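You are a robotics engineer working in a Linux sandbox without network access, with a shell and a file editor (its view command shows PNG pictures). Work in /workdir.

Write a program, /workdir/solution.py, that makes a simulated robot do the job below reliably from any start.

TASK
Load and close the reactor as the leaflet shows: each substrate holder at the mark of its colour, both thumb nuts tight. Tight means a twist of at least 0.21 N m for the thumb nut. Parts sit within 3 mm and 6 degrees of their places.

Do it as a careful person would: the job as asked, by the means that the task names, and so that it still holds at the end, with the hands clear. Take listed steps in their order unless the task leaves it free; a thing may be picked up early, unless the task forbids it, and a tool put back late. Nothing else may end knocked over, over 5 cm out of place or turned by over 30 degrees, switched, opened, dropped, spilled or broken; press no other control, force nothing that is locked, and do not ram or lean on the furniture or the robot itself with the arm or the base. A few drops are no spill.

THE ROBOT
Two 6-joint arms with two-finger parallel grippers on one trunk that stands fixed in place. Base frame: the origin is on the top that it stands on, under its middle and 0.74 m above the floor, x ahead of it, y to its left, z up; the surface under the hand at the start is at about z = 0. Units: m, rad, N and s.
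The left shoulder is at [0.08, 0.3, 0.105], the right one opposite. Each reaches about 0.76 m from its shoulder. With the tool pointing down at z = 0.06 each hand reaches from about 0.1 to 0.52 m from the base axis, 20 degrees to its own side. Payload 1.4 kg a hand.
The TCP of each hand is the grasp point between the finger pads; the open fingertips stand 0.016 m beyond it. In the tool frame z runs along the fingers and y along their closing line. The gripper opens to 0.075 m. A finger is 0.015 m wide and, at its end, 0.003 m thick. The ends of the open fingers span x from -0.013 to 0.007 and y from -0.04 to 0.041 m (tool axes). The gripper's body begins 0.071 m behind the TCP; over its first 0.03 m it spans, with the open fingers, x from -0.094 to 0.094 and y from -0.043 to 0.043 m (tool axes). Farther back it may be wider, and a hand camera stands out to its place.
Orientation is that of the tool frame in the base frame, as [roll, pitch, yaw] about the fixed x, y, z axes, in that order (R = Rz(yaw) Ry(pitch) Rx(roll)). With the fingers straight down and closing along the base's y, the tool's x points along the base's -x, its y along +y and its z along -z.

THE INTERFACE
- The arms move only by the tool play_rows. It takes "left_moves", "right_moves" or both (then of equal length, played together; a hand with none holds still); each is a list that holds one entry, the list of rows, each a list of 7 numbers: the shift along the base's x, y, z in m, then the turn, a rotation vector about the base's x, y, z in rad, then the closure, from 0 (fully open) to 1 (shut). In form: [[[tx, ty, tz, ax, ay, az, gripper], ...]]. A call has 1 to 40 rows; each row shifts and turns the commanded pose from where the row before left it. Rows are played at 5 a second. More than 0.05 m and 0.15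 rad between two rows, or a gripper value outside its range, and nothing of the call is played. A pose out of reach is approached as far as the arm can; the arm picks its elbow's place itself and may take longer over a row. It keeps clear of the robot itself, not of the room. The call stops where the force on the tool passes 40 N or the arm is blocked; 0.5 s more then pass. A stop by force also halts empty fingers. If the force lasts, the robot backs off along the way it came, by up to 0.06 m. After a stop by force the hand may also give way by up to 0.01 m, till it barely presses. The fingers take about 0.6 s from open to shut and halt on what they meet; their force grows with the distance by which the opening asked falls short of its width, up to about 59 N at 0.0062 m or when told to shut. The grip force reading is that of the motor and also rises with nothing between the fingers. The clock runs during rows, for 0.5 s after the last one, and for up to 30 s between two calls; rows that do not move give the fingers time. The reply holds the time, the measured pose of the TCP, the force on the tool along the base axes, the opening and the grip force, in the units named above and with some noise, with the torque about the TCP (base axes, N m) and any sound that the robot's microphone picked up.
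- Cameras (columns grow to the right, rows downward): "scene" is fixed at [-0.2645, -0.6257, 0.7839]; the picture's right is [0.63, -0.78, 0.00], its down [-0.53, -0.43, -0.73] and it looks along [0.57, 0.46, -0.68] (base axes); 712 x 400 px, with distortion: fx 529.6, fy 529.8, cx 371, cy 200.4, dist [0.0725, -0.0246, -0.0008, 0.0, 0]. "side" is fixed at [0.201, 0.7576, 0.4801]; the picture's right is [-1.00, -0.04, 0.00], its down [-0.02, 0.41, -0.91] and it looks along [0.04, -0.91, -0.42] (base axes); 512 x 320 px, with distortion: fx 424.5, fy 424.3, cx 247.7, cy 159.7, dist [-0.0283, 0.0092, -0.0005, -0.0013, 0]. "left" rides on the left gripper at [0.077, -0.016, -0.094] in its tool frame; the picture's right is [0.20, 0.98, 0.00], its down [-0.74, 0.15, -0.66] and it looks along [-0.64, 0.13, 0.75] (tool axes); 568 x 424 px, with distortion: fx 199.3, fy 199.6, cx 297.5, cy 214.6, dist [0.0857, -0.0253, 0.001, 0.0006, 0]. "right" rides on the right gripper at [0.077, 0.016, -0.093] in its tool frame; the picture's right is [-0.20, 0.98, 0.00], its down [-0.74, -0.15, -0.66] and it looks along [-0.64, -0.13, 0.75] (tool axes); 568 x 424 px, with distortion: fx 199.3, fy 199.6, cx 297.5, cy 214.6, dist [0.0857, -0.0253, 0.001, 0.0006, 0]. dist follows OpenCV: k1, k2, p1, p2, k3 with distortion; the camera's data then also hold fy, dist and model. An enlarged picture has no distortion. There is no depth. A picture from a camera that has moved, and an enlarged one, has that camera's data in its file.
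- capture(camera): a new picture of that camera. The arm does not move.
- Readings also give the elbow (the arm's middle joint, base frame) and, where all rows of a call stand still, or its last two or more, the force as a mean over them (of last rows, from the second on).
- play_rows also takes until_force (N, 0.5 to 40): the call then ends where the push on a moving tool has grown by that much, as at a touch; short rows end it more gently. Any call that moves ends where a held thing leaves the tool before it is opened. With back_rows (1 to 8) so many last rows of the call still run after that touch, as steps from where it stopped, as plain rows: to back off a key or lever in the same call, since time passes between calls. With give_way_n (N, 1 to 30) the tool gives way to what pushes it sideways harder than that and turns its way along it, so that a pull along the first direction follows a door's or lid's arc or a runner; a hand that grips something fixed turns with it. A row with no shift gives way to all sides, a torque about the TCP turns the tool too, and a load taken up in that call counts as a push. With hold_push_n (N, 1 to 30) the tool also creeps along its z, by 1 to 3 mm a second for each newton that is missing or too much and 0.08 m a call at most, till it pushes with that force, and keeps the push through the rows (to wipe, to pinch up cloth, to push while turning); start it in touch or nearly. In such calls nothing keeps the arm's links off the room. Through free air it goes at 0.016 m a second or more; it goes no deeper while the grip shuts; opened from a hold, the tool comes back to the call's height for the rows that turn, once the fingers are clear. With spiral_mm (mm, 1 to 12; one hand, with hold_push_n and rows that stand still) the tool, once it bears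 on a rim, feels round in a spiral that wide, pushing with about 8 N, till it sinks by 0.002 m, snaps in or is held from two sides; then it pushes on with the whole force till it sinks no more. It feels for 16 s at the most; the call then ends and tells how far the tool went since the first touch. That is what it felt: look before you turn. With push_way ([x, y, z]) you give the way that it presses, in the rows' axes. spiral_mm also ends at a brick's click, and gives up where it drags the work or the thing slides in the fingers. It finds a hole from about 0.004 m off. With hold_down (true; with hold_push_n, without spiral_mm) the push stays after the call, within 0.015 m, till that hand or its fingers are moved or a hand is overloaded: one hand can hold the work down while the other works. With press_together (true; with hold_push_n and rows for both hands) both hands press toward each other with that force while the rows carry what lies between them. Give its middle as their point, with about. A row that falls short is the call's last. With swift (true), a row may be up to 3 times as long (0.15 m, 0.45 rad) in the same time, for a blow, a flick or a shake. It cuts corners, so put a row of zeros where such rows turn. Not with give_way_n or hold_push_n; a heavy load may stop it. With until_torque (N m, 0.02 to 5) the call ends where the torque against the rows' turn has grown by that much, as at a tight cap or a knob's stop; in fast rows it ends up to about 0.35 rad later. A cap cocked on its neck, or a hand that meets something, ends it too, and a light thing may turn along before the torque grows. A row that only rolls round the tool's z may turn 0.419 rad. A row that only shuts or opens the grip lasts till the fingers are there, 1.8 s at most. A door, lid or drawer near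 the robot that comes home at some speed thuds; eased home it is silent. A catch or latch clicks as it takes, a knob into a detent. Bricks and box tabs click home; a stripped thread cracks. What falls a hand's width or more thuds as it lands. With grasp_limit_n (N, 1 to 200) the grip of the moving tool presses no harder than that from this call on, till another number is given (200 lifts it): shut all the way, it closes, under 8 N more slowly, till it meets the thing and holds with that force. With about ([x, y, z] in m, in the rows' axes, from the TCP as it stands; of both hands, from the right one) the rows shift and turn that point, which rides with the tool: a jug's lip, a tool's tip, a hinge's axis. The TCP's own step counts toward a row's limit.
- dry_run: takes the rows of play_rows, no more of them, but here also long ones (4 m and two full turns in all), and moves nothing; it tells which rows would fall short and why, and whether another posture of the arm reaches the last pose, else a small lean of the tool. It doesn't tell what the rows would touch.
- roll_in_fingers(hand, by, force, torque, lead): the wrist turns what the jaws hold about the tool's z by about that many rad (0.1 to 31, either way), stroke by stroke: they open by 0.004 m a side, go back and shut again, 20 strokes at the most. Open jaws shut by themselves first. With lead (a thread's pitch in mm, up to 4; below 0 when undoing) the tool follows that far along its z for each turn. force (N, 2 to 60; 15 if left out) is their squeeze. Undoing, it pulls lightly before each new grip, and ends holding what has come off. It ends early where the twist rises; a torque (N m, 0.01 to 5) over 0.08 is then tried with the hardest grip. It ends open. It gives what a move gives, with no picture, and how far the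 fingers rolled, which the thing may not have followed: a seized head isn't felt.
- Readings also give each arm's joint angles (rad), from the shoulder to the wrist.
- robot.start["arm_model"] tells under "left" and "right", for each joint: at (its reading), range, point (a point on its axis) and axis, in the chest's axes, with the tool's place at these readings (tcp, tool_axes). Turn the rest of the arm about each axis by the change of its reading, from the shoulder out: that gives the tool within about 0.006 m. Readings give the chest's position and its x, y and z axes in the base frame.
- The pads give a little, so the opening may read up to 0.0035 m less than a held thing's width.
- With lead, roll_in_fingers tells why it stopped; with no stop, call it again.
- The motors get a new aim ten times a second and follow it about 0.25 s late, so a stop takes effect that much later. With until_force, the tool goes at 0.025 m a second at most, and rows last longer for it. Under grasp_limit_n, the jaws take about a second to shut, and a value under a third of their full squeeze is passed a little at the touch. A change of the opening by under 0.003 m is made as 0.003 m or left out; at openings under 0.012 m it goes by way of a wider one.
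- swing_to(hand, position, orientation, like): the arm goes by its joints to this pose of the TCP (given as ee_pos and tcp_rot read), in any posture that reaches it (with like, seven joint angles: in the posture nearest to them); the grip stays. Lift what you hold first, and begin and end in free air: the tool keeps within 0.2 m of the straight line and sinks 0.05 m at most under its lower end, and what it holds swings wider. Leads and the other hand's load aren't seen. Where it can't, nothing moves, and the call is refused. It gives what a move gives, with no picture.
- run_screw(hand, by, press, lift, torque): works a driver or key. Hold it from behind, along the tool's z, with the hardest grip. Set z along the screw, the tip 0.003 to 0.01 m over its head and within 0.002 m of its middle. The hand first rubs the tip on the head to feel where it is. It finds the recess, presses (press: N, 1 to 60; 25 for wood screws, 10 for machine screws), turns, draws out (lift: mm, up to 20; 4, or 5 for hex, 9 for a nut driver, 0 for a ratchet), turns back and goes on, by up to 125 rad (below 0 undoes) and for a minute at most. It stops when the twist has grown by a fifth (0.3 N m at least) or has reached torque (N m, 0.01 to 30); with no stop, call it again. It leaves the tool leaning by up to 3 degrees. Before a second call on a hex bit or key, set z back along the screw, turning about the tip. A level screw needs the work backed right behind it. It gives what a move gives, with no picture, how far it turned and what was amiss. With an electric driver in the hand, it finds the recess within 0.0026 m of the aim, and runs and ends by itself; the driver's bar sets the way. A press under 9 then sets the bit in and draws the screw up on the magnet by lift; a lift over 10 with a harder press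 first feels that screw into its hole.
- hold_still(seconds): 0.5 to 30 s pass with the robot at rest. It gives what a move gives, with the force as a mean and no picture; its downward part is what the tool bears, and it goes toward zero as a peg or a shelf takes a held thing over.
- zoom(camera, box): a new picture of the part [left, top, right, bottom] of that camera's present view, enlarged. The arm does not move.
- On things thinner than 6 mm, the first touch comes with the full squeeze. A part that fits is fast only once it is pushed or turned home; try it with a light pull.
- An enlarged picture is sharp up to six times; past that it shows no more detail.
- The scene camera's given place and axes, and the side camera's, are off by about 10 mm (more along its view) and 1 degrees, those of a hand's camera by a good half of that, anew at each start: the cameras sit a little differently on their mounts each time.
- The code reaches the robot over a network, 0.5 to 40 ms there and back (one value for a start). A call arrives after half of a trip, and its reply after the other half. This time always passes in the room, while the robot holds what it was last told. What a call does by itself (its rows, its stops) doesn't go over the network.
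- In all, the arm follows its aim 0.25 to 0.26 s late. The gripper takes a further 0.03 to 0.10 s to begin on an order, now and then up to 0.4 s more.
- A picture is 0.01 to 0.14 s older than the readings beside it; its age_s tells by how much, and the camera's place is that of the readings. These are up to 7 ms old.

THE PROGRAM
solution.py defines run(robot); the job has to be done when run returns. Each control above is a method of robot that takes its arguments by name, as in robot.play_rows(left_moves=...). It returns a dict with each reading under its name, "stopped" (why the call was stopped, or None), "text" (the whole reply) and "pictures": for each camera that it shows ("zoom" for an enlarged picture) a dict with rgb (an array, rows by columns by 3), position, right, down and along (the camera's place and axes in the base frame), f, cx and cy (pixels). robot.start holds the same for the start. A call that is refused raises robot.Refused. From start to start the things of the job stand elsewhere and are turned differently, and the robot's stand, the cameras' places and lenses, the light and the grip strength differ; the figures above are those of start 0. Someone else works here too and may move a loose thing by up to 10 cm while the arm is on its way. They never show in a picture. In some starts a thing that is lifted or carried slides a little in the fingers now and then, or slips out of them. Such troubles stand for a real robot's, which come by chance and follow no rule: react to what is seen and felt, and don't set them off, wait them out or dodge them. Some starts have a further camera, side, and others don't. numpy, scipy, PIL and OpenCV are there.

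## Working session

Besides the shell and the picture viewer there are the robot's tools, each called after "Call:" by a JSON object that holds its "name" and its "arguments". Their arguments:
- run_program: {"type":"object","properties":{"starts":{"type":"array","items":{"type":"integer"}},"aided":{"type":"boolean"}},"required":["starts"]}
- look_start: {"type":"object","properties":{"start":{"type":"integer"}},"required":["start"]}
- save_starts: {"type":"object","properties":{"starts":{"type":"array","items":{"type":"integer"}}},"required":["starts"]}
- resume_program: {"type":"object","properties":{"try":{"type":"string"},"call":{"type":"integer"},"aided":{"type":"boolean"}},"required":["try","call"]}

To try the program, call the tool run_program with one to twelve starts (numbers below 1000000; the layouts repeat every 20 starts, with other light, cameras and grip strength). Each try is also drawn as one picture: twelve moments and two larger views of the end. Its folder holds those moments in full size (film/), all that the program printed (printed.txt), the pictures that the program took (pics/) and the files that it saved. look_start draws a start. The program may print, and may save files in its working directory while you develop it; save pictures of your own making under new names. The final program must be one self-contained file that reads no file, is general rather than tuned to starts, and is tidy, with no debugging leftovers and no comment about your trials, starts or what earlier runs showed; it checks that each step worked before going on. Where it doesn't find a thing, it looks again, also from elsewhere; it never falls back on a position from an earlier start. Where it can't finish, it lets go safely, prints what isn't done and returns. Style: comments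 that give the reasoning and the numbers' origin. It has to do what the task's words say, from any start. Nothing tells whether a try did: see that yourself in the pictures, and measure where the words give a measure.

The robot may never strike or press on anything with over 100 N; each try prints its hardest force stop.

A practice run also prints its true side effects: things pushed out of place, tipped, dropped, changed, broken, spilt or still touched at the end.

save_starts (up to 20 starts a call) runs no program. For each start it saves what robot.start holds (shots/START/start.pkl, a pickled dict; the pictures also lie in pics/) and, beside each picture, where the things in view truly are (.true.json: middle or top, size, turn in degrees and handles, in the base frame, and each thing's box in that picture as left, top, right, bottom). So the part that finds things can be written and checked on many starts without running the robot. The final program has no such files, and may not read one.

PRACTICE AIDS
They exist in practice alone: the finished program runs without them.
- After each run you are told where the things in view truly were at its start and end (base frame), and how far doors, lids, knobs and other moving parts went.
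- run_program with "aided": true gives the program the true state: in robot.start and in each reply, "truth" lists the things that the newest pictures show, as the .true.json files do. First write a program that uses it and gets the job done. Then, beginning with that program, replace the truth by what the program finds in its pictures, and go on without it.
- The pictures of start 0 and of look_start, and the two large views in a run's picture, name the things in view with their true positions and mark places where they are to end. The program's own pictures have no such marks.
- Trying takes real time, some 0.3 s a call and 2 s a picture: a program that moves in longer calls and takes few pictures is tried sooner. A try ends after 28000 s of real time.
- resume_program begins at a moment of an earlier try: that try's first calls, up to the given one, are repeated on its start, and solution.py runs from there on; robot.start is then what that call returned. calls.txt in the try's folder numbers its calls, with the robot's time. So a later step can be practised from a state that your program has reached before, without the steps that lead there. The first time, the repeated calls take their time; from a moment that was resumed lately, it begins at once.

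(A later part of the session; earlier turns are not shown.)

```bash
cd /workdir && cat src/30_fit.py src/40_arm.py
```

```text
# ---------------------------------------------------------------------------------------------
# Fitting shapes to the edges in pictures
# ---------------------------------------------------------------------------------------------

class Body:
    """A shape at a pose in the base frame."""

    def __init__(self, shape, frame):
        self.shape, self.frame = shape, frame

    @property
    def at(self):
        return self.frame[:3, 3]

    @property
    def axis(self):
        return self.frame[:3, 2]

    @property
    def corners(self):
        return apply(self.frame, self.shape.corners)

    def hides(self, eye, points, grow):
        back = inverse(self.frame)
        eye, points = apply(back, eye), apply(back, points)
        hidden = np.zeros(len(points), bool)
        for solid in self.shape.solids:
            hidden |= solid.hides(eye, points, grow)
        return hidden

    def edges_in(self, view, others=()):
        """Points, directions (both in the body's axes) and weights of the edges in view."""
        edges = self.shape.edges
        sight = unit(apply(inverse(self.frame), view.at) - edges[:, :3])
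        first, second = (sight * edges[:, 6:9]).sum(1), (sight * edges[:, 9:12]).sum(1)
        # A crease next to a face that is seen edge-on can't be told from the outline.
        weights = np.where(first * second < 0, 1.0, edges[:, 12] * (np.minimum(first, second) > 0.1))
        if self.shape.mouth is not None:  # the floor of a well shows only through its mouth
            radius, floor, mouth = self.shape.mouth
            passing = edges[:, :2] + sight[:, :2] * (mouth - floor) / np.maximum(sight[:, 2:], 1e-3)
            weights[np.isclose(edges[:, 2], floor) & (np.linalg.norm(passing, axis=1) > radius - MM)] = 0
        edges, weights = edges[weights > 0], weights[weights > 0]
        points = apply(self.frame, edges[:, :3])
        shown = view.contains(points)
        for body in [self] * (len(self.shape.solids) > 1) + [other for other in others if other is not self]:
            grow = -0.15 * MM if body is self else 0.7 * MM
            shown[shown] = ~body.hides(view.at, points[shown], grow)
        return edges[shown, :3], edges[shown, 3:6], weights[shown]


class Part(Body):
    def __init__(self, kind, frame, colour=None):
        super().__init__(kind.shape, frame)
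        self.kind, self.colour = kind, colour
        self.place = None  # along the block, once it has been put in

    @property
    def name(self):
        return f'{self.colour} {self.kind.name}' if self.colour else self.kind.name


def joined(bodies):
    """The bodies as one, with the frame of the first."""
    shape = Shape(bodies[0].shape.spacing)
    for body in bodies:
        into = inverse(bodies[0].frame) @ body.frame
        edges = body.shape.edges.copy()
        edges[:, :12] = (edges[:, :12].reshape(-1, 4, 3) @ into[:3, :3].T).reshape(-1, 12)
        edges[:, :3] += into[:3, 3]
        shape.edges = np.vstack([shape.edges, edges])
        shape.solids += [Solid(apply(into, solid.corners)) for solid in body.shape.solids]
    return Body(shape, bodies[0].frame)


class View:
    """A picture without distortion; frame holds its right, down and along axes and its place."""

    def __init__(self, picture, frame):
        self.rgb = picture['rgb']
        self.focal = picture['f']
        self.centre = np.array([picture['cx'], picture['cy']]) - 0.5  # given from the pixels' corner
        self.size = np.array(self.rgb.shape[1::-1])
        self.frame = frame
        # A lens blurs light, not grey levels: only in light does an edge keep its place.
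        self.light = cv2.GaussianBlur(self.rgb.astype(np.float32) ** 2, (0, 0), 0.8)

    @property
    def at(self):
        return self.frame[:3, 3]

    def project(self, points):
        local = (points - self.at) @ self.frame[:3, :3]
        return self.focal * local[..., :2] / np.maximum(local[..., 2:], MM) + self.centre

    def rays(self, pixels):
        flat = (np.asarray(pixels) - self.centre) / self.focal
        return unit(flat @ self.frame[:3, :2].T + self.frame[:3, 2])

    def on_level(self, pixels, height):
        rays = self.rays(pixels)
        return self.at + rays * (height - self.at[2]) / np.minimum(rays[..., 2:], -1e-3)

    def contains(self, points, border=4):
        pixels = self.project(points)
        return ((pixels > border) & (pixels < self.size - 1 - border)).all(-1)

    def pixels_per_metre(self, point):
        return self.focal / max((point - self.at) @ self.frame[:3, 2], 0.03)

    def sample(self, pixels, image=None):
        return cv2.remap(self.light if image is None else image, pixels.astype(np.float32), None,
                         cv2.INTER_LINEAR, borderMode=cv2.BORDER_REPLICATE)

    def edge_normals(self, points, directions):
        """Pixels of edge points, the edges' normals in the picture, and by how many pixels each
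        edge moves across itself per metre that its point moves."""
        pixels = self.project(points)
        along = unit(self.project(points + 1e-4 * directions) - pixels)
        normals = along[:, ::-1] * [1, -1]
        depth = (points - self.at) @ self.frame[:3, 2]
        rate = np.c_[self.focal * normals, -((pixels - self.centre) * normals).sum(1)]
        return pixels, normals, rate @ self.frame[:3, :3].T / depth[:, None]

    def nearest_edges(self, pixels, normals, reach):
        """Offset of the likeliest edge along each normal, and how distinct it is (0 to 1)."""
        steps = np.arange(-math.ceil(reach) - 2, math.ceil(reach) + 3)
        line = pixels[:, None] + steps[:, None] * normals[:, None]
        aside = 1.5 * (normals[:, ::-1] * [1, -1])[:, None]
        left, middle, right = (self.sample(line + k * aside) for k in (-1, 0, 1))
        profile = (left + middle + right) / 3
        across = np.linalg.norm(profile[:, 2:] - profile[:, :-2], axis=2) / 2
        lengthwise = np.linalg.norm(right - left, axis=2)[:, 2:-2] / 3
        before, here, after = across[:, :-2], across[:, 1:-1], across[:, 2:]
        # Grain gives slopes of about 1 grey level a pixel; an edge that runs askew counts less.
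        slope = (here - 1.5 * lengthwise) / (2 * np.sqrt(profile[:, 2:-2].mean(2) + 25))
        slope = np.maximum(slope - 0.7, 0) * ((here >= before) & (here > after))
        distinct = slope / (slope + 3)
        best = (distinct * np.exp(-0.7 * (steps[2:-2] / reach) ** 2)).argmax(1)
        pick = np.arange(len(pixels)), best
        bend = np.minimum(before[pick] - 2 * here[pick] + after[pick], -1e-6)
        fine = np.clip(0.5 * (before[pick] - after[pick]) / bend, -0.5, 0.5)
        return steps[2:-2][best] + fine, distinct[pick]


def leeway(shift, turn, axes=np.eye(3)):
    """Inverse covariance of a pose from its spreads (one number, or one for each of the axes)."""
    both = np.kron(np.eye(2), axes)
    return both @ np.diag(np.concatenate([np.ones(3) * shift, np.ones(3) * turn]) ** -2.0) @ both.T


def fit(views, bodies, free, reaches, others=()):
    """Move the views and bodies in free ({thing: leeway}) until the bodies' edges lie on those
    in the pictures. Edges are sought within each of the reaches (m) in turn.
    Returns the covariance of each pose that was moved."""
    slot = {thing: slice(6 * i, 6 * i + 6) for i, thing in enumerate(free)}
    expected = {thing: thing.frame for thing in free}
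    scene = list(bodies) + list(others)
    for reach in reaches:
        matches = []
        for view, body in itertools.product(views, bodies):
            points, directions, weights = body.edges_in(view, scene)
            if len(points) < 6:
                continue
            pixels, normals, _ = view.edge_normals(apply(body.frame, points),
                                                   directions @ body.frame[:3, :3].T)
            width = np.clip(reach * view.pixels_per_metre(body.at), 1.5, 60)
            offsets, distinct = view.nearest_edges(pixels, normals, width)
            matches.append((view, body, points, directions, pixels + offsets[:, None] * normals,
                            weights * distinct, width))
        for tighten in (1.0, 0.5, 0.3):
            matrix, vector = np.zeros((6 * len(free),) * 2), np.zeros(6 * len(free))
            for thing, weight in free.items():
                matrix[slot[thing], slot[thing]] = weight
                vector[slot[thing]] = weight @ step_between(thing.frame, expected[thing])
            for view, body, points, directions, found, weights, width in matches:
                points = apply(body.frame, points)
                pixels, normals, rate = view.edge_normals(points, directions @ body.frame[:3, :3].T)
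                misses = ((found - pixels) * normals).sum(1)
                rows = np.zeros((len(points), len(vector)))
                for thing, sign in ((body, 1), (view, -1)):
                    if thing in slot:
                        rows[:, slot[thing]] = sign * np.c_[rate, np.cross(points - thing.at, rate)]
                # Neighbouring points share their errors, so each counts as good to 1.5 pixels only.
                trust = weights / (1 + (misses / (tighten * width)) ** 2) ** 2 / max(1.5, width / 3) ** 2
                matrix += rows.T @ (rows * trust[:, None])
                vector += rows.T @ (misses * trust)
            step = np.linalg.solve(matrix, vector)
            for thing in free:
                thing.frame = moved(thing.frame, step[slot[thing]])
    covariance = np.linalg.inv(matrix)
    return {thing: covariance[slot[thing], slot[thing]] for thing in free}


def support(view, body, others=(), within=0.6 * MM):
    """The share of the body's visible edges that the picture bears out, and their length (mm)."""
    points, directions, weights = body.edges_in(view, others)
    if len(points) < 6:
        return 0.0, 0
    pixels, normals, _ = view.edge_normals(apply(body.frame, points), directions @ body.frame[:3, :3].T)
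    width = max(1.2, within * view.pixels_per_metre(body.at))
    offsets, distinct = view.nearest_edges(pixels, normals, width)
    borne_out = np.minimum(2.5 * distinct, 1) * (np.abs(offsets) < width)
    return float(borne_out @ weights / weights.sum()), weights.sum() * body.shape.spacing


# ---------------------------------------------------------------------------------------------
# The arms
# ---------------------------------------------------------------------------------------------

class Trouble(Exception):
    """A step did not work; the caller looks again and tries anew."""


class Halted(Trouble):
    """The robot ended a move before its last row."""


def turns_about(axis, point, angles):
    """Frames (one for each angle) that turn about base axis 0, 1 or 2 through a point."""
    i, j = (axis + 1) % 3, (axis + 2) % 3
    frames = np.tile(np.eye(4), np.shape(angles) + (1, 1))
    frames[..., i, i] = frames[..., j, j] = np.cos(angles)
    frames[..., j, i] = np.sin(angles)
    frames[..., i, j] = -frames[..., j, i]
    frames[..., :3, 3] = point - frames[..., :3, :3] @ point
    return frames


def spread(frames, points):
    """The points (n x 3) as carried by each of the frames."""
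    return np.asarray(points) @ np.swapaxes(frames[..., :3, :3], -1, -2) + frames[..., None, :3, 3]


def squared_up(axes):
    """The rotation matrix nearest to three rounded axes."""
    u, _, v = np.linalg.svd(np.array(axes, float).T)
    return u @ v


class Linkage:
    """Kinematics of an arm as its motors read it. All methods also take stacks of poses."""

    JOINTS = [0, 1, 3, 4, 5, 6]  # the third of the seven readings is a dummy
    # In this posture the joints' axes lie along the base's z, y, y, y, x and z.
    SQUARE = np.array([0, 0, 1, 1, 1, 0]) * math.pi / 2
    AXES = (2, 1, 1, 1, 0, 2)

    def __init__(self, start, name):
        model = start['arm_model'][name]
        at, points, axes, self.range = (np.array(model[key], float)[self.JOINTS]
                                        for key in ('at', 'point', 'axis', 'range'))
        frame = pose(squared_up(start['chest axes']), start['chest position'])
        self.points, self.signs = np.zeros((6, 3)), np.zeros(6)
        for i in range(6):
            self.points[i] = apply(frame, points[i])
            self.signs[i] = np.sign((frame[:3, :3] @ axes[i])[self.AXES[i]])
            turn = rot(unit(axes[i]) * (self.SQUARE[i] - at[i]))
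            frame = frame @ pose(turn, points[i] - turn @ points[i])
        self.square_tool = frame @ pose(squared_up(model['tool_axes']), model['tcp'])
        self.wrist = np.append(self.points[5, :2], self.points[4, 2])  # where the last two axes meet
        self.bones = np.diff(self.flat(np.vstack([self.points[:4], self.wrist])))

    @staticmethod
    def flat(points):
        """Points in the arm's plane as z + ix, which a turn about y multiplies by exp(i angle)."""
        return points[..., 2] + 1j * points[..., 0]

    def links(self, joints):
        angles = (joints - self.SQUARE) * self.signs
        turns = (turns_about(self.AXES[i], self.points[i], angles[..., i]) for i in range(6))
        return list(itertools.accumulate(turns, np.matmul))

    def forward(self, joints):
        return self.links(joints)[-1] @ self.square_tool

    def backward(self, tools):
        """Joint angles with the elbow up; not a number where the arm is too short."""
        motion = tools @ inverse(self.square_tool)
        wrist = spread(motion, [self.wrist])[..., 0, :] - self.points[0]
        swing = np.arctan2(wrist[..., 1], wrist[..., 0])
        motion = turns_about(2, self.points[0], -swing) @ motion
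        pitch = np.arctan2(motion[..., 0, 2], motion[..., 2, 2])
        tilt = -np.arcsin(np.clip(motion[..., 1, 2], -1, 1))
        roll = np.arctan2(motion[..., 1, 0], motion[..., 1, 1])
        _, upper, lower, cuff = self.bones
        aim = self.flat(spread(motion, [self.wrist])[..., 0, :] - self.points[1]) - cuff * np.exp(1j * pitch)
        cosine = (abs(aim) ** 2 - abs(upper) ** 2 - abs(lower) ** 2) / abs(2 * upper * lower)
        bend = np.arccos(np.clip(cosine, -1, 1)) - np.angle(lower / upper)
        lift = np.angle(aim / (upper + lower * np.exp(1j * bend)))
        angles = np.stack([swing, lift, bend, pitch - lift - bend, tilt, roll], -1)
        return np.where(np.abs(cosine)[..., None] < 1, angles * self.signs + self.SQUARE, np.nan)

    def rates(self, joints, point):
        """Shift of a point on the hand, and the hand's turn, per radian of each joint (6 x 6)."""
        columns = []
        for i, link in enumerate(self.links(joints)):
            axis = link[:3, self.AXES[i]] * self.signs[i]
            columns.append(np.append(np.cross(axis, point - apply(link, self.points[i])), axis))
        return np.array(columns).T

    def spare(self, joints):
        """How far (rad) the arm is from the nearest end of a joint's range, or from losing a degree
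        of freedom: at the ends of the third and fifth joints, and with the wrist over its foot."""
        spare = np.minimum(joints - self.range[:, 0], self.range[:, 1] - joints)
        spare[..., [2, 4]] -= 0.25
        pitches = np.cumsum(((joints - self.SQUARE) * self.signs)[..., :4] * [0, 1, 1, 1], -1)
        wrist = np.exp(1j * pitches) @ self.bones
        return np.nan_to_num(np.minimum(spare.min(-1), np.angle(wrist) - 0.2), nan=-1.0)


PARKED = np.array([-0.7, -0.35, 1.65, 1.45, math.pi / 2, 0])  # drawn back, and swung to its own side


class Arm:
    """One arm with its hand and camera. Poses given to it and by it are true ones: its readings
    are corrected by 18 errors (a zero for each joint, a step of the base, a step of the tool)."""

    ERROR_SPREAD = np.repeat([0.025, 0.05, 8 * MM, 0.006, 1 * MM, 0.005], 3)
    # A sliding joint trails its command by DRAG (rad), on top of a trim for the arm's sag that is
    # learnt as it moves. At rest it sticks harder, and so it starts with a jump of about 0.006 rad.
    DRAG = np.array([4.5, 14, 7, 9.5, 10.5, 6.5]) * 0.001
    STIFFNESS = np.array([80, 80, 80, 10, 10, 10])  # N m per rad

    def __init__(self, robot, name):
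        self.robot, self.name = robot, name
        self.linkage = Linkage(robot.start, name)
        self.errors, self.trim = np.zeros(18), np.zeros(6)
        self.drift = np.eye(4)  # what the errors leave unexplained at the place where the hand works
        self.closure = 0.0
        self.held, self.grip = None, None  # a part in the fingers, and its pose in the tool's frame
        self.take_readings(robot.start)
        self.command = self.joints
        picture = robot.start['pictures'][name]
        camera = pose(squared_up([picture[key] for key in ('right', 'down', 'along')]), picture['position'])
        self.table = table_chroma(picture['rgb'])
        self.mount = self.nominal_mount = inverse(self.linkage.forward(self.joints)) @ camera

    def take_readings(self, reply):
        self.joints = np.array(reply[self.name + '_joint angles'])[Linkage.JOINTS]
        self.opening = reply[self.name + '_width']
        self.force = np.array(reply[self.name + '_contact_force'])
        self.torque = np.array(reply[self.name + '_moment'])

    def corrections(self):
        return self.drift @ moved(np.eye(4), self.errors[6:12]), moved(np.eye(4), self.errors[12:])

    def tool_at(self, joints):
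        base, tip = self.corrections()
        return base @ self.linkage.forward(joints + self.errors[:6]) @ tip

    def joints_for(self, tools):
        base, tip = self.corrections()
        return self.linkage.backward(inverse(base) @ tools @ inverse(tip)) - self.errors[:6]

    def error_rates(self, joints):
        """The camera's step per unit of each error (6 x 18)."""
        tool = self.tool_at(joints)
        axes, camera = tool[:3, :3], (tool @ self.mount)[:3, 3]
        rates = np.zeros((6, 18))
        rates[:, :6] = self.linkage.rates(joints + self.errors[:6], camera - self.errors[6:9])
        rates[:, 6:12], rates[:, 12:] = np.eye(6), np.kron(np.eye(2), axes)
        rates[:3, 9:12] = np.cross(np.eye(3), camera).T
        rates[:3, 15:] = np.cross(axes.T, camera - tool[:3, 3]).T
        return rates

    @property
    def tool(self):
        return self.tool_at(self.joints)

    @property
    def parked(self):
        return np.abs(self.joints - PARKED).max() < 0.08

    def hand(self):
        return Body(hand_shape(max(self.opening, 0.0)), self.tool)

    def balls(self, joints):
        """Centres and radii of balls that enclose the arm: five for its foot and upper arm,
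        five for the forearm and wrist, five for the hand and its camera."""
        links, points = self.linkage.links(joints + self.errors[:6]), self.linkage.points
        centres = [spread(links[0], points[:1]), spread(links[1], np.linspace(points[1], points[2], 4)),
                   spread(links[2], np.linspace(points[2], points[3], 5)[1:]),
                   spread(links[3], [points[4] + 0.015 * EX]),
                   spread(links[5] @ self.linkage.square_tool,
                          [(-0.044, 0, -0.165), (-0.044, 0, -0.115), (-0.044, 0, -0.062),
                           (-0.008, 0, -0.012), self.mount[:3, 3] + [0.006, 0, -0.007]])]
        radii = [0.06, 0.055, 0.04, 0.04, 0.06, 0.045, 0.045, 0.045, 0.05, 0.05, 0.045, 0.045, 0.075, 0.04, 0.025]
        return np.concatenate(centres, axis=-2) + self.errors[6:9], np.array(radii)

    def rows_needed(self, path, shift, turn):
        """For each leg of a path of the joints, the rows it takes at so many metres or radians a row."""
        tools = self.linkage.forward(path)
        steps = np.array([step_between(a, b) for a, b in zip(tools, tools[1:])]).reshape(-1, 2, 3)
        return (np.linalg.norm(steps, axis=2) / [shift, turn]).max(1) + 1e-9

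    def play(self, commands, in_touch=False, **options):
        """Command the joint angles in turn, one a row."""
        commands = np.clip(commands, *(self.linkage.range + [0.004, -0.004]).T)
        if (self.linkage.spare(commands) < -0.1).any():
            raise Trouble(f'the {self.name} arm cannot reach there')
        corners = np.vstack([self.command, commands])
        commands = np.vstack([np.linspace(a, b, math.ceil(rows) + 1)[1:]
                              for a, b, rows in zip(corners, commands, self.rows_needed(corners, 0.047, 0.143))])
        dragged = [self.joints]
        for command in commands - self.trim:
            dragged.append(np.clip(dragged[-1], command - self.DRAG, command + self.DRAG))
        for first in range(0, len(commands), 40):
            batch = commands[first:first + 40]
            tools = self.linkage.forward(np.vstack([self.command, batch]))
            rows = [step_between(a, b).tolist() + [self.closure] for a, b in zip(tools, tools[1:])]
            reply = self.robot.play_rows(**{self.name + '_moves': [rows]}, **options)
            self.take_readings(reply)
            self.command = batch[-1]
            if reply['stopped'] or 'out of reach' in reply['text']:
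                self.command = self.joints
                raise Halted(f"the {self.name} arm stopped: {reply['stopped'] or 'out of reach'}")
        if not in_touch:
            slid = np.ptp(dragged, axis=0) > 0.003
            self.trim = np.clip(self.trim + 0.7 * slid * (dragged[-1] - self.joints), -0.04, 0.04)
        return reply

    def follow(self, waypoints):
        """Go through the joint angles, easing in and out, and more slowly with a load."""
        trim, pace = self.trim, 0.7 if self.held else 1.0
        corners = np.vstack([self.command, np.array(waypoints) + trim])
        path = np.vstack([np.linspace(a, b, 20) for a, b in zip(corners, corners[1:])])
        rows = np.maximum(self.rows_needed(path, 0.035, 0.135), np.abs(np.diff(path, axis=0)).max(1) / 0.135)
        done = np.append(0, np.cumsum(rows / pace))
        self.drift = np.eye(4)
        shares = np.cumsum([0.4] + [1] * max(0, math.ceil(done[-1] - 1.2)) + [0.6, 0.2, 0])
        self.play(np.array([np.interp(shares / shares[-1] * done[-1], done, joint) for joint in path.T]).T)
        for _ in range(3):  # a wrist joint may still be under way
            if (np.abs(self.command - trim - self.joints)[3:] > self.DRAG[3:] + 0.015).any():
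                dbg('  waiting', (self.command - self.joints) * 1e3)  #DBG
                self.play([self.command] * 2)
                self.trim[3:] = trim[3:]

    def bend(self, joints):
        """How far each joint gives under one newton that pushes the TCP up."""
        return self.linkage.rates(joints, self.linkage.forward(joints)[:3, 3])[2] / self.STIFFNESS

    def carry(self, part):
        """Note which part is in the fingers from now on, if any, and allow for its weight."""
        for load, sign in ((self.held, -1), (part, 1)):
            if load:
                self.trim = self.trim + sign * load.kind.weight * self.bend(self.joints)
        self.held = part

    def within_reach(self, tool):
        """Joint angles for the pose, leant outward about the TCP as far as the wrist needs."""
        across = unit(np.cross(tool[:3, 3] - self.linkage.points[0], UP))
        joints = self.joints_for(np.array([moved(tool, np.append([0, 0, 0], across * lean * DEG))
                                           for lean in range(50)]))
        reached = self.linkage.spare(joints) > 0.025
        if not reached.any():
            raise Trouble(f'the {self.name} arm cannot reach there')
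        return joints[reached.argmax()]

    def steer(self, path, in_touch=False, push=0.0, **options):
        """Take the joints along the path, leading each by its drag. At the end the lead is taken
        off, since a joint on the verge of sliding is shaken loose by the next one that moves.
        To push down (N), each joint is led further by as much as that force bends it."""
        path = np.vstack([self.joints, path])
        moving = np.ptp(path, axis=0) > 0.0025
        leads = moving * self.DRAG * np.sign(np.diff(path, axis=0))
        bent = path - push * np.array([self.bend(joints) for joints in path])
        ready = np.linspace(self.command - self.trim, bent[0] + 0.8 * leads[0], 3)[1:]
        commands = np.vstack([ready, bent[1:] + leads, bent[-1] + leads[-1], bent[-1] + 0.2 * leads[-1]])
        self.play(commands + self.trim, in_touch or push > 0, **options)
        dbg('  steer', len(path), 'left', (path[-1] - self.joints) * 1e3, step_between(self.tool, self.tool_at(path[-1]))[:3] * 1e3, 'trim', (self.trim * 1e3).round(), 'F', self.force, self.torque)  #DBG

    def relax(self):
        """Stop pushing against whatever the hand touches."""
        self.steer([self.joints], in_touch=True)

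    def glide(self, tool, pace=6 * MM, **how):
        """Go straight to the pose at up to pace metres a row."""
        start = self.tool
        step = step_between(start, tool)
        count = math.ceil(max(norm(step[:3]) / pace, norm(step[3:]) / 0.05, 2))
        self.steer([self.within_reach(moved(start, share * step))
                    for share in np.arange(1, count + 1) / count], **how)

    def settle(self, tool, tolerance, patience=4):
        """Go to the pose, and correct until the readings put the TCP that close."""
        for _ in range(patience):
            self.glide(tool)
            if norm(tool[:3, 3] - self.tool[:3, 3]) < tolerance:
                break

    def shift(self, point, step, **how):
        """Move so that a point that rides on the tool makes the step."""
        self.glide(moved(pose(at=point), step) @ pose(at=-point) @ self.tool, **how)

    def wiggle(self, point, step, push):
        """Make the step while twisting to and fro about the vertical through the point.
        Friction then works against the twist, and hardly against the push."""
        start = pose(at=-point) @ self.tool
        self.steer([self.within_reach(moved(pose(rot(UP * 0.15 * math.sin(4 * math.pi * share)), point),
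                                            share * step) @ start)
                    for share in np.linspace(0, 1, 17)[1:]], push=push)

    def rates(self, point):
        return self.linkage.rates(self.joints + self.errors[:6], point)

    def nudge(self, point, step, turning):
        """Shift the point level (and turn it about the vertical) by less than the joints' jumps.
        Only the light wrist joints move, and each backs off first, so that it is already sliding
        when it gets to its goal. That repeats to 0.5 mm."""
        rates, change = self.rates(point), np.zeros(6)
        wanted, wrist = ([0, 1, 5], [3, 4, 5]) if turning else ([0, 1], [3, 4])
        change[wrist] = np.linalg.solve(rates[np.ix_(wanted, wrist)], step[wanted])
        goal = self.joints + change
        back = goal + (np.abs(change) > 0.0012) * np.where(rates[2] > 0.02, 0.018, -0.018)  # never downward
        self.steer(np.vstack([(self.joints + back) / 2, np.linspace(back, goal, 4)]))

    def dip_way(self, point):
        """The point's step for each metre that the shoulder alone lowers it."""
        rate = self.rates(point)[:, 1]
        return rate / -rate[2]

    def dip(self, point, height, depth):
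        """Lower the point through a height of free air and then by a depth, by the shoulder alone.
        That lies about as high as the work, so the way is nearly straight down, and friction holds
        all other joints where they are."""
        rate = self.rates(point)[2, 1]
        goal = self.joints[1] - (height + depth) / rate
        for _ in range(3):
            self.steer(self.joints + np.outer([1 / 3, 2 / 3, 1], np.eye(6)[1] * (goal - self.joints[1])), True)
            if (self.joints[1] - goal) * rate < depth + MM:
                break
            self.trim[1] += 0.5 * (goal - self.joints[1])  # a stretched arm sticks harder

    def set_fingers(self, opening, squeeze=200):
        self.closure = float(np.clip(1 - opening / FULL_OPENING, 0, 1))
        reply = self.play([self.command] * 3, grasp_limit_n=squeeze)
        dbg('  fingers', opening, self.opening, reply[self.name + '_finger_force'])  #DBG

    def look(self, points=None, margin=0.0):
        """A view from the hand's camera, enlarged to the points and margin metres around them."""
        whole = self.robot.start['pictures'][self.name]
        size = np.array(whole['rgb'].shape[1::-1])
        low, high = np.zeros(2), size
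        if points is not None:
            local = apply(inverse(self.tool @ self.mount), points)
            local[:, 2] = np.maximum(local[:, 2], 0.03)
            flat = np.clip(local[:, :2] / local[:, 2:], -1.5, 1.5)
            square = (flat ** 2).sum(1, keepdims=True)
            bulge = 1 + whole['dist'][0] * square + whole['dist'][1] * square ** 2
            pixels = whole['f'] * flat * bulge + [whole['cx'], whole['cy']]
            around = whole['f'] * margin * np.sqrt(1 + square) / local[:, 2:]
            low, high = np.maximum((pixels - around).min(0), 0), np.minimum((pixels + around).max(0), size)
            half = np.maximum(high - low, size / 6) / 2  # past six times there is no more detail
            middle = np.clip((low + high) / 2, half, size - half)
            low, high = middle - half, middle + half
        box = [int(round(edge)) for edge in (*low, *high)]
        view = View(self.robot.zoom(camera=self.name, box=box)['pictures']['zoom'], self.tool @ self.mount)
        view.hand, view.table = self.hand(), self.table
        keep('view', (self.name, view.frame, view.hand.frame, self.opening, self.table))  #DBG
        return view
```

```bash
cd /workdir && cat src/45_room.py src/50_see.py src/55_recognise.py src/60_survey.py
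```

```text
# ---------------------------------------------------------------------------------------------
# Keeping clear
# ---------------------------------------------------------------------------------------------

class Room:
    """What one arm has to keep clear of: the table, a cloud of points, and the robot itself."""

    def __init__(self, arm, cloud, centres, radii):
        """The other arm is given as balls."""
        self.arm, self.tree = arm, cKDTree(cloud, balanced_tree=False)
        trunk = np.linspace([0, 0, 0], [-0.04, 0, 0.6], 9)  # the post between the arms
        self.other = np.vstack([centres, trunk]), np.append(radii, [0.1] * len(trunk))

    def gap(self, points, radii=0.0, horizon=0.03):
        """Least distance of each set of points (or balls) from things, up to the horizon."""
        distance = self.tree.query(points, distance_upper_bound=horizon + np.max(radii))[0]
        return np.minimum((np.minimum(distance, points[..., 2]) - radii).min(-1), horizon)

    def arm_gap(self, joints, with_fingers=True):
        """Least gap around the arm in each posture. Without the fingers, it is left to the caller
        to look at these and at what they hold more closely."""
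        centres, radii = self.arm.balls(joints)
        checked = list(range(6, 15)) if with_fingers else [6, 7, 8, 9, 10, 11, 14]
        gaps = [self.gap(centres[..., checked, :], radii[checked])]
        if with_fingers and self.arm.held:
            skin = self.arm.held.shape.skin
            load = spread(self.arm.tool_at(joints) @ self.arm.grip, skin[::len(skin) // 60])
            gaps.append(self.gap(load, 4 * MM))
            centres, radii = np.concatenate([centres, load], -2), np.append(radii, [4 * MM] * load.shape[-2])

        def between(first, others, other_radii):
            apart = np.linalg.norm(centres[..., first:, None, :] - others[..., None, :, :], axis=-1)
            return (apart - radii[first:, None] - other_radii).min((-1, -2))

        return np.min(gaps + [between(1, *self.other), between(11, centres[..., :5, :], radii[:5] + 0.01)], axis=0)

    def route(self, goal, margin=0.02):
        """Joint angles to go through on the way to the goal, or None."""
        start, linkage = self.arm.command, self.arm.linkage
        ends = np.array([start, goal])
        end_gaps, end_balls = self.arm_gap(ends), self.arm.balls(ends)[0]

        def is_clear(waypoints):
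            path = np.vstack([np.linspace(a, b, 2 + int(np.abs(b - a).max() / 0.04))
                              for a, b in zip([start] + waypoints, waypoints)])
            # The ends may lie closer to things than the margin; then the gap has to open steadily.
            away = np.linalg.norm(self.arm.balls(path)[0][:, None] - end_balls, axis=-1).max(-1)
            needed = np.minimum((end_gaps - 2 * MM + 0.25 * away).min(1), margin)
            return (linkage.spare(path) >= min(linkage.spare(start), 0)).all() and (self.arm_gap(path) >= needed).all()

        def raised(joints, size):  # the shoulder leans back and the forearm comes up
            change = size * CHANCE.uniform([-0.3, -1, -0.8, -0.8, -0.5, -0.5], [0.3, 0.1, 0.3, 0.2, 0.5, 0.5])
            return np.clip(joints + change, linkage.range[:, 0] + 0.02, linkage.range[:, 1] - 0.02)

        if is_clear([goal]):
            return [goal]
        for size in np.linspace(0.1, 1.0, 40):
            for detour in ([raised((start + goal) / 2, size)], [raised(start, size), raised(goal, size)]):
                if is_clear(detour + [goal]):
                    return detour + [goal]
        return None

    def go_to_first(self, goals):
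        """Move to the first of the postures to which there is a way."""
        for goal in goals[:6]:
            waypoints = self.route(goal)
            if waypoints:
                return self.arm.follow(waypoints)
        raise Trouble(f'no clear way for the {self.arm.name} arm')

    def viewpoints(self, points, distances, slants, margin=0.025, count=20000):
        """Clear postures that show the points, and the camera's frame in each. The camera's
        distance and its slant from the vertical lie in the given ranges."""
        def axes_about(z, hint):
            x = unit(np.cross(hint, z))
            return np.stack([x, np.cross(z, x), z], -1)

        bearing, slant = CHANCE.uniform(0, 2 * math.pi, count), CHANCE.uniform(*slants, count)
        outward = np.c_[np.sin(slant) * np.cos(bearing), np.sin(slant) * np.sin(bearing), np.cos(slant)]
        # The fingers fill the middle of the picture's lower half, so the aim lies in the upper one.
        aim = unit(CHANCE.uniform([-0.6, -0.6, 1], [0.6, -0.2, 1], (count, 3)))
        cameras = np.tile(np.eye(4), (count, 1, 1))
        cameras[:, :3, :3] = (axes_about(-outward, CHANCE.normal(size=(count, 3)))
                              @ axes_about(aim, EY).swapaxes(1, 2))
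        cameras[:, :3, 3] = (points.min(0) + points.max(0)) / 2 + outward * CHANCE.uniform(*distances, (count, 1))
        joints = self.arm.joints_for(cameras @ inverse(self.arm.mount))
        # Near a stretched elbow or a folded wrist the arm is slow to come to rest.
        good = (self.arm.linkage.spare(joints) > 0.03) & (joints[:, 2] > 0.9) & (np.sin(joints[:, 4]) > 0.55)
        good[good] = self.arm_gap(joints[good]) >= margin
        local = (points - cameras[:, None, :3, 3]) @ cameras[:, :3, :3]
        across, down = np.moveaxis(local[..., :2] / np.maximum(local[..., 2:], MM), -1, 0)
        shown = good * ((np.abs(across) < 1.2) & (down > -0.92) & (down < 0.1)).mean(1)
        good &= shown >= 0.95 * shown.max()
        return joints[good], cameras[good]


# ---------------------------------------------------------------------------------------------
# Finding things in a picture
# ---------------------------------------------------------------------------------------------

COARSE_TO_FINE = [12 * MM, 12 * MM, 8 * MM, 5 * MM, 3 * MM, 2 * MM, 1 * MM, 0.7 * MM, 0.4 * MM]
# Hue range (degrees) and least saturation of the paints on the marks and caps.
PAINTS = {'blue': (200, 245, 0.4), 'orange': (5, 32, 0.62), 'green': (105, 160, 0.38)}


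def refit(views, body, loose, reach, others, good, across=np.eye(3)):
    """Fit the body where it is thought to be and, unless the views bear that out well, also from
    places around, along the first two axes of across. Returns the support of the best pose, in which the body is left."""
    expected, best = body.frame, (-1.0, None)
    reaches = [step for step in COARSE_TO_FINE if step <= reach]
    for offset in np.vstack([np.zeros(3), Shape.ring(0.8 * reach, 0, 0, 6) @ across.T]):
        body.frame = shifted(expected, offset)
        fit(views, [body], {body: loose}, reaches, others)
        shares, lengths = np.array([support(view, body, others) for view in views]).T
        step = step_between(expected, body.frame)
        share = shares @ lengths / max(lengths.sum(), 30) * (step @ loose @ step < 30)
        best = max(best, (share, body.frame), key=lambda found: found[0])
        if best[0] > good:
            break
    share, body.frame = best
    return share


def paint_masks(rgb):
    hue, saturation, value = cv2.split(cv2.cvtColor(cv2.blur(rgb, (3, 3)).astype(np.float32), cv2.COLOR_RGB2HSV))
    return {colour: (hue > low) & (hue < high) & (saturation > least) & (value > 45)
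            for colour, (low, high, least) in PAINTS.items()}


def block_guesses(view):
    """Poses of the block that would put two of its marks on painted spots in the view."""
    spots = []
    for colour, mask in paint_masks(view.rgb).items():
        _, _, stats, middles = cv2.connectedComponentsWithStats(mask.astype(np.uint8))
        for area, pixel in zip(stats[1:, cv2.CC_STAT_AREA], middles[1:]):
            place = view.on_level(pixel, BLOCK_TOP)
            if 80 < area / (view.pixels_per_metre(place) * MM) ** 2 < 1500:  # a mark has 310 mm2 on top
                spots.append((colour, place))
    guesses = []
    for (first, a), (second, b), (third, c) in itertools.permutations(spots, 3):
        length, crooked = norm(c - a) / (BORES[2] - BORES[0]), norm((a + c) / 2 - b)
        if len({first, second, third}) == 3 and 0.7 < length < 1.4 and crooked < 10 * MM:
            turn = rot(UP * heading(c - a))
            middle = view.at + ((a + b + c) / 3 - view.at) / length
            guesses.append(pose(turn, middle - turn @ [0, MARK_Y, BLOCK_TOP]))
    return guesses


def find_block(view, expected=(), others=()):
    """The block as the view shows it, with the covariance of its pose; or None."""
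    best, best_share = None, 0.6
    for frame in list(expected) + block_guesses(view):
        block = Body(BLOCK, frame)
        block.covariance = fit([view], [block], {block: leeway(0.02, 0.1)}, COARSE_TO_FINE,
                               [view.hand, *others])[block]
        share, length = support(view, block, [view.hand, *others])
        if share > best_share and length > 500:
            best, best_share = block, share
    dbg('block share', best_share)  #DBG
    return best


def mark_colours(view, block):
    """For each bore, the share of its mark that shows each of the paints (3 x 3)."""
    patch = np.array(list(itertools.product((-9, -3, 3, 9), (-2, 2), (0,)))) * MM + [0, MARK_Y, BLOCK_TOP]
    pixels = np.array([view.project(apply(block.frame, patch + x * EX)) for x in BORES])
    masks = paint_masks(view.rgb)
    return np.stack([view.sample(pixels, masks[colour].astype(np.float32)).mean(1) for colour in COLOURS], 1)


# ---------------------------------------------------------------------------------------------
# Recognising loose parts
# ---------------------------------------------------------------------------------------------

# Logarithms of red and of blue over green, less those of the table. Shadows and a camera's
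# colour cast both drop out of these.
TINTS = (('table', 0, 0), ('board', 0.33, -0.11), ('grey', 0.13, 0.07), ('grey', 0.09, 0.2),
         ('yellow', 0.33, -0.7), ('yellow', 0.14, -0.3), ('blue', -0.13, 0.5), ('green', -0.34, -0.25),
         ('orange', 0.67, -0.29))
KINDS_BY_TINT = {**{colour: [HOLDER] for colour in COLOURS}, 'yellow': [NUT], 
                 'grey': [LID, LINER, SPRING, BAR, NUT]}  # glare can bleach the brass
CAP = 22 * MM  # from a holder's middle to that of its coloured cap


def chroma(rgb):
    levels = np.log(cv2.blur(rgb, (3, 3)).astype(np.float32) + 4)
    return levels[..., [0, 2]] - levels[..., 1:2]


def table_chroma(rgb):
    """The colour of the pale green table as this camera renders it."""
    colours, table = chroma(rgb), np.array([-0.14, -0.08])
    for reach in (0.11, 0.08, 0.05, 0.05):
        table = np.median(colours[np.linalg.norm(colours - table, axis=-1) < reach], axis=0)
    return table


def sort_pixels(view):
    """Give the view, for each tint, a mask of the pixels whose colour is nearest to it. The outline
    of the bare table and boards then counts as an edge: a shaded wall differs from them in tint only."""
    colours = (chroma(view.rgb) - view.table)[:, :, None]
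    nearest = np.linalg.norm(colours - [tint[1:] for tint in TINTS], axis=-1).argmin(-1)
    nearest[(view.rgb[..., 0] > 235) & (colours[..., 0, 0] > 0.35)] = -1  # orange, its red cut off by glare
    green = view.rgb[..., 1]
    nearest[(nearest == 0) & (green < 0.4 * np.median(np.append(green[nearest == 0], 0)))] = 2  # black steel mirrors the table
    names, free = np.array([tint[0] for tint in TINTS]), ~silhouette(view, [view.hand], 2 * MM)
    view.masks = {name: (names == name)[nearest] & free for name in names}
    view.bare = cv2.medianBlur((view.masks['table'] | view.masks['board']).astype(np.uint8), 5)
    view.light = np.dstack([view.light, cv2.GaussianBlur(view.bare * np.float32(60 ** 2), (0, 0), 1.0)])
    return view


def silhouette(view, bodies, grow=0.0):
    mask = np.zeros(view.rgb.shape[:2], np.uint8)
    for body in bodies:
        for solid in body.shape.solids:
            corners = apply(body.frame, solid.corners)
            if ((corners - view.at) @ view.frame[:3, 2]).min() > MM:
                hull = cv2.convexHull(view.project(corners).round().astype(np.int32))
                cv2.fillConvexPoly(mask, hull, 1)
                cv2.polylines(mask, [hull], True, 1, 1 + int(2 * grow * view.pixels_per_metre(corners.mean(0))))
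    return mask > 0


def depth_in(mask):
    """Each pixel's distance from the mask's outline."""
    return cv2.distanceTransform(mask.astype(np.uint8), cv2.DIST_L2, cv2.DIST_MASK_PRECISE)


def spots_in(view, known):
    """The widest places of the tinted patches that the known bodies do not account for. For each:
    its tint, the kinds of part that are about as wide, its middle, and the ridge it lies on."""
    free = ~silhouette(view, known, 2 * MM)
    scale = view.focal / view.at[2] * max(-view.frame[2, 2], 0.4)  # pixels per metre, roughly
    for tint, kinds in KINDS_BY_TINT.items():
        mask = view.masks[tint] & free
        _, labels, stats, _ = cv2.connectedComponentsWithStats((~mask).astype(np.uint8), connectivity=4)
        depths = depth_in(mask | (stats[:, cv2.CC_STAT_AREA] < (0.028 * scale) ** 2)[labels])  # holes filled
        peaks = np.argwhere((depths == cv2.dilate(depths, np.ones((5, 5)))) & (depths > 3.5 * MM * scale))
        untaken = np.ones_like(mask, np.uint8)
        for peak in sorted(map(tuple, peaks.tolist()), key=lambda peak: -depths[peak]):
            if untaken[peak]:
                cv2.circle(untaken, peak[::-1], int(min(1.4 * depths[peak], 1000)), 0, -1)
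                labels = cv2.connectedComponents((depths > 0.75 * depths[peak]).astype(np.uint8))[1]
                ridge = np.argwhere(labels == labels[peak])[:, ::-1]
                near = np.linalg.norm(ridge - peak[::-1], axis=1) < 1.5 * depths[peak]
                middle = view.on_level(ridge[near].mean(0), RISER_TOP + BAR.half)
                width = 2 * depths[peak] / view.pixels_per_metre(middle)
                fitting = [kind for kind in kinds if 0.4 < width / kind.width < 1.45]
                if fitting:
                    yield tint, fitting, middle, view.on_level(ridge, middle[2])


def resting_frames(kind, eye, point, level, tip):
    """Poses of a part on the level, tipped by the angle in all directions, that put its middle
    (a holder's cap) on the line of sight through the point."""
    for bearing in np.linspace(0, 2 * math.pi, 1 + round(15 * math.sin(tip)), endpoint=False):
        turn = rot(UP * bearing) @ rot(EY * tip)
        offset = turn[:, 2] * CAP * (kind is HOLDER)
        height = level - (kind.shape.corners @ turn[2]).min() + offset[2]
        yield pose(turn, eye + (point - eye) * (eye[2] - height) / (eye - point)[2] - offset)


def bar_frames(ridge):
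    """The bar laid along the ridge from either end, since the other may be out of view."""
    middle = ridge.mean(0)
    along = np.linalg.svd(ridge - middle, full_matrices=False)[2][0]
    places = (ridge - middle) @ along
    return [pose(rot(UP * heading(along)), middle + offset * along)
            for offset in (places.min() + 0.1, places.max() - 0.1) if np.ptp(places) > 0.06]


def stands_out(view, part, tint):
    """Whether the part is set off from what is around it, as no drawing in the leaflet is."""
    rim = silhouette(view, [part], 5 * MM) & ~silhouette(view, [part], 2 * MM)
    return sum(mask[rim].mean() for name, mask in view.masks.items() if name not in (tint, 'grey')) > 0.35


def likeliest(view, guesses, tilt, others, best=None):
    """Of the parts guessed, the one that best explains the view's edges once it is fitted."""
    loose = leeway([8 * MM, 8 * MM, 4 * MM], [tilt, tilt, 0.4])
    corners = np.vstack([part.corners[::7] for part in guesses])
    others = [view.hand] + [body for body in others if body.hides(view.at, corners, 0.01).any()]
    for part in guesses:
        height = part.at[2]
        fit([view], [part], {part: loose}, np.array([5, 3, 2, 1]) * part.kind.width / 36, others)
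        if support(view, part, others, 1.2 * MM)[0] > 0.55:
            fit([view], [part], {part: loose}, COARSE_TO_FINE[5:], others)
            part.support, length = support(view, part, others)
            # More edges borne out count for more, or a liner would do as well without its mouth.
            part.evidence = (part.support - 0.6 - tilt / 8) * length
            shown = view.contains(part.corners) & ~view.hand.hides(view.at, part.corners, 0)
            if part.support > 0.68 and shown.mean() > 0.8 and abs(part.at[2] - height) < 0.012:
                best = max(best or part, part, key=lambda part: part.evidence)
    return best


def recognise(view, kinds, point, level, others):
    """The part of one of the kinds that the view shows near the point, however it lies; or None."""
    def guesses(points, tips):
        return [Part(kind, frame) for kind, point, tip in itertools.product(kinds, points, tips)
                if tip % 90 == 0 or kind.half < kind.width / 2  # only a flat part can lean on an edge
                for frame in resting_frames(kind, view.at, point, level, tip * DEG)]

    best = likeliest(view, guesses(np.vstack([point, point + Shape.ring(6 * MM, 0, 0, 5)]), (0, 180)), 0.01, others)
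    for points, enough in (([point], 0.95), (point + Shape.ring(4 * MM, 0, 0, 3), 0.8)):
        if not best or best.support < enough:
            best = likeliest(view, guesses(points, (90, 28, 152)), 0.2, others, best)
    if best:
        best = likeliest(view, [Part(best.kind, best.frame @ FLIP)], 0.05, others, best)
    return best


# ---------------------------------------------------------------------------------------------
# The workplace: what is known of it, and how it is surveyed
# ---------------------------------------------------------------------------------------------

# The part of the table that the arms reach, in cells of 1 cm.
CELL = 0.01
GRID = np.stack(np.meshgrid(np.arange(0, 0.8, CELL), np.arange(-0.85, 0.85, CELL), [0.0], indexing='ij'),
                -1)[:, :, 0]
CLUTTER = 0.13  # the hands start over the things, at about this height
STEEPEST = 2.8  # the slope of the standing leaflet


def disc(middle, radius):
    return middle + np.vstack([Shape.ring(r * radius, 0, 0, 12) for r in (0.5, 1)])


def standing_flat(block):
    return Body(BLOCK, pose(rot(UP * heading(block.frame[:3, 0])), block.at * [1, 1, 0]))


class Workplace:
    def __init__(self, robot):
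        self.robot = robot
        self.arms = [Arm(robot, 'left'), Arm(robot, 'right')]
        self.block, self.colours = None, None
        self.boards, self.parts = [], []
        self.lost_at = np.array([0.3, 0, 0])  # where to begin looking for a part
        # Heights of what is not known by its shape. Until the table has been seen, anything may
        # stand under the hands and, rising steeply as the leaflet does, behind them.
        self.heaps = np.clip(STEEPEST * (GRID[..., 0] - 0.44), CLUTTER, 0.28)

    def other(self, arm):
        return self.arms[1 - self.arms.index(arm)]

    def arm_near(self, point):
        return self.arms[0 if point[1] > 0 else 1]

    def bodies(self, without=()):
        held = [arm.held for arm in self.arms]
        return [body for body in [self.block] + self.boards + self.parts
                if body and body not in held and body not in without]

    def room(self, arm, without=(), alone=False):
        """The arm's surroundings; if alone, as they will be once the other arm is parked."""
        other = self.other(arm)
        cloud = [(GRID + self.heaps[..., None] * UP)[self.heaps > 0]]
        cloud += [apply(body.frame, body.shape.skin) for body in self.bodies(without)]
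        if other.held:
            cloud.append(apply(other.tool @ other.grip, other.held.shape.skin))
        return Room(arm, np.vstack(cloud), *other.balls(PARKED if alone else other.joints))

    def park(self, arm):
        if not arm.parked:
            self.room(arm).go_to_first([PARKED])

    def fit_fingers(self, arm, views):
        """Find how the camera sits on the hand, from the fingers in its pictures."""
        hand = Body(arm.hand().shape, np.eye(4))
        for view in views:
            view.frame = arm.nominal_mount
        fit(views, [hand], {hand: leeway(0.01, 0.01)}, COARSE_TO_FINE + [0.5 * MM])
        dbg('fingers', [support(view, hand) for view in views], step_between(np.eye(4), hand.frame) * 1e3)  #DBG
        arm.mount = inverse(hand.frame) @ arm.nominal_mount

    def solve_errors(self, sightings):
        """The arms' errors and the block's place that best explain the sightings: tuples of an
        arm, its joints, the block in its camera's frame, and that pose's covariance.
        Returns each sighting's misfit in standard deviations."""
        prior = np.concatenate([Arm.ERROR_SPREAD, Arm.ERROR_SPREAD, [1, 1, 10]]) ** -2.0
        unmodelled = np.linalg.inv(leeway(0.7 * MM, 0.004))
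        for tolerance in (100, 100, 30, 10, 5, 5):
            matrix = np.diag(prior)
            vector = -prior * np.concatenate([arm.errors for arm in self.arms] + [np.zeros(3)])
            misfits = []
            for arm, joints, seen, covariance in sightings:
                camera = arm.tool_at(joints) @ arm.mount
                rates = arm.error_rates(joints)
                rates[:3] += np.cross(rates[3:].T, camera[:3, :3] @ seen[:3, 3]).T
                rows = np.zeros((6, 39))
                first = 18 * self.arms.index(arm)
                rows[:, first:first + 18] = rates
                rows[[0, 1, 5], [36, 37, 38]] = -1  # the block stands flat on the table
                miss = step_between(camera @ seen, self.block.frame)
                weight = np.linalg.inv(covariance + unmodelled)
                misfits.append(math.sqrt(miss @ weight @ miss))
                weight /= 1 + (misfits[-1] / tolerance) ** 2
                matrix += rows.T @ weight @ rows
                vector += rows.T @ weight @ miss
            step = np.linalg.solve(matrix, vector)
            for arm, change in zip(self.arms, step[:36].reshape(2, 18)):
                arm.errors = arm.errors + change
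            self.block.frame = moved(self.block.frame, np.array([*step[36:38], 0, 0, 0, step[38]]))
        return np.array(misfits)

    def seek_block(self, arm):
        """Look over the table, from its middle outward, until the block shows."""
        for y in (0.0, -0.2, 0.2, -0.1, 0.1, -0.35, 0.35, 0.0, -0.2):
            room, area = self.room(arm), disc(np.array([0.32, y, BLOCK_TOP]), 0.14)
            postures, _ = room.viewpoints(area, (0.28, 0.42), (15 * DEG, 55 * DEG))
            if len(postures):
                room.go_to_first(postures[np.abs(postures - arm.command).sum(1).argsort()])
                block = find_block(arm.look(area, 0.06))
                if block:
                    return standing_flat(block)
        raise Trouble('the reactor block is nowhere to be seen')

    def calibrate(self, views_each=11):
        """Learn the arms' errors by looking at the block in postures as unlike as possible."""
        sightings, paint = [], np.zeros((3, 3))
        self.block = None
        for arm in reversed(self.arms):
            self.park(self.other(arm))
            self.block = self.block or self.seek_block(arm)
            visited, finger_views, count = [arm.command], [], 0
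            while count < views_each:
                if len(visited) > 2 * views_each:
                    raise Trouble(f'the {arm.name} camera does not make out the block')
                room = self.room(arm)
                postures, _ = room.viewpoints(self.block.corners, (0.2, 0.42), (5 * DEG, 58 * DEG))
                novelty = np.linalg.norm((postures[:, None] - visited) * [2, 2, 2, 1, 1, 0.6], axis=2).min(1)
                room.go_to_first(postures[(0.15 * np.abs(postures - arm.command).max(1) - novelty).argsort()])
                visited.append(arm.command)
                if len(finger_views) < 4:
                    finger_views.append(arm.look(apply(arm.tool, [(0, 0.06, 0.016), (0, -0.06, 0.016),
                                                                  (-0.04, 0, -0.03)]), 0.02))
                    self.fit_fingers(arm, finger_views)
                view = arm.look(self.block.corners, 0.04 if count < 3 else 0.012)
                block = find_block(view, [self.block.frame])
                if block:
                    count += 1
                    dbg(arm.name, 'sighting off', step_between(self.block.frame, block.frame) * 1e3)  #DBG
                    paint += mark_colours(view, block)
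                    sightings.append((arm, arm.joints, inverse(view.frame) @ block.frame, block.covariance))
                    misfits = self.solve_errors(sightings)
        dbg('misfits', misfits, 'paint', paint, [arm.errors * 1e3 for arm in self.arms], self.block.at)  #DBG
        if np.median(misfits) > 6:
            raise Trouble('the sightings of the block disagree')
        order = max(itertools.permutations(range(3)), key=lambda order: paint[range(3), order].sum())
        self.colours = [COLOURS[i] for i in order]

    def check_block(self):
        """Look at the block anew; if it has been moved, so has all that is in it."""
        arm, was = self.arm_near(self.block.at), self.block.frame
        fitted = [part for part in self.parts if part.place is not None]
        self.face(arm, self.block.corners, (0.25, 0.35), (20 * DEG, 45 * DEG), lambda sights: sights @ was[:3, 1])
        for _ in range(4):
            seen = find_block(arm.look(self.block.corners, 0.03), [self.block.frame], fitted)
            if seen and np.abs(seen.corners - self.block.corners)[:, :2].max() < 5 * MM:
                break
            self.block = standing_flat(seen) if seen else self.seek_block(arm)
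        for part in fitted:
            part.frame = self.block.frame @ inverse(was) @ part.frame
        return arm

    def face(self, arm, points, distances, slants, cost, screens=()):
        """Bring the arm's camera to where it sees the points past the screening bodies. Its
        direction from them is chosen by a cost among random ones, so that no two looks are alike."""
        busy = self.other(arm).held
        if not busy:
            self.park(self.other(arm))
        room = self.room(arm)
        # A hand that holds a part needs room to move, and is to be seen together with the block.
        postures, cameras = (room.viewpoints(np.vstack([points, self.block.corners]), distances, slants, 0.045)
                             if busy else room.viewpoints(points, distances, slants))
        eyes = cameras[:, :3, 3]
        costs = cost(unit(eyes - points.mean(0))) + 0.05 * np.abs(postures - arm.command).sum(1)
        order = costs.argsort()[:150]
        hidden = [sum(body.hides(eye, points, 2 * MM).mean() for body in screens) for eye in eyes[order]]
        arm.closure = 0.0
        room.go_to_first(postures[order[(costs[order] + hidden).argsort()]])
```

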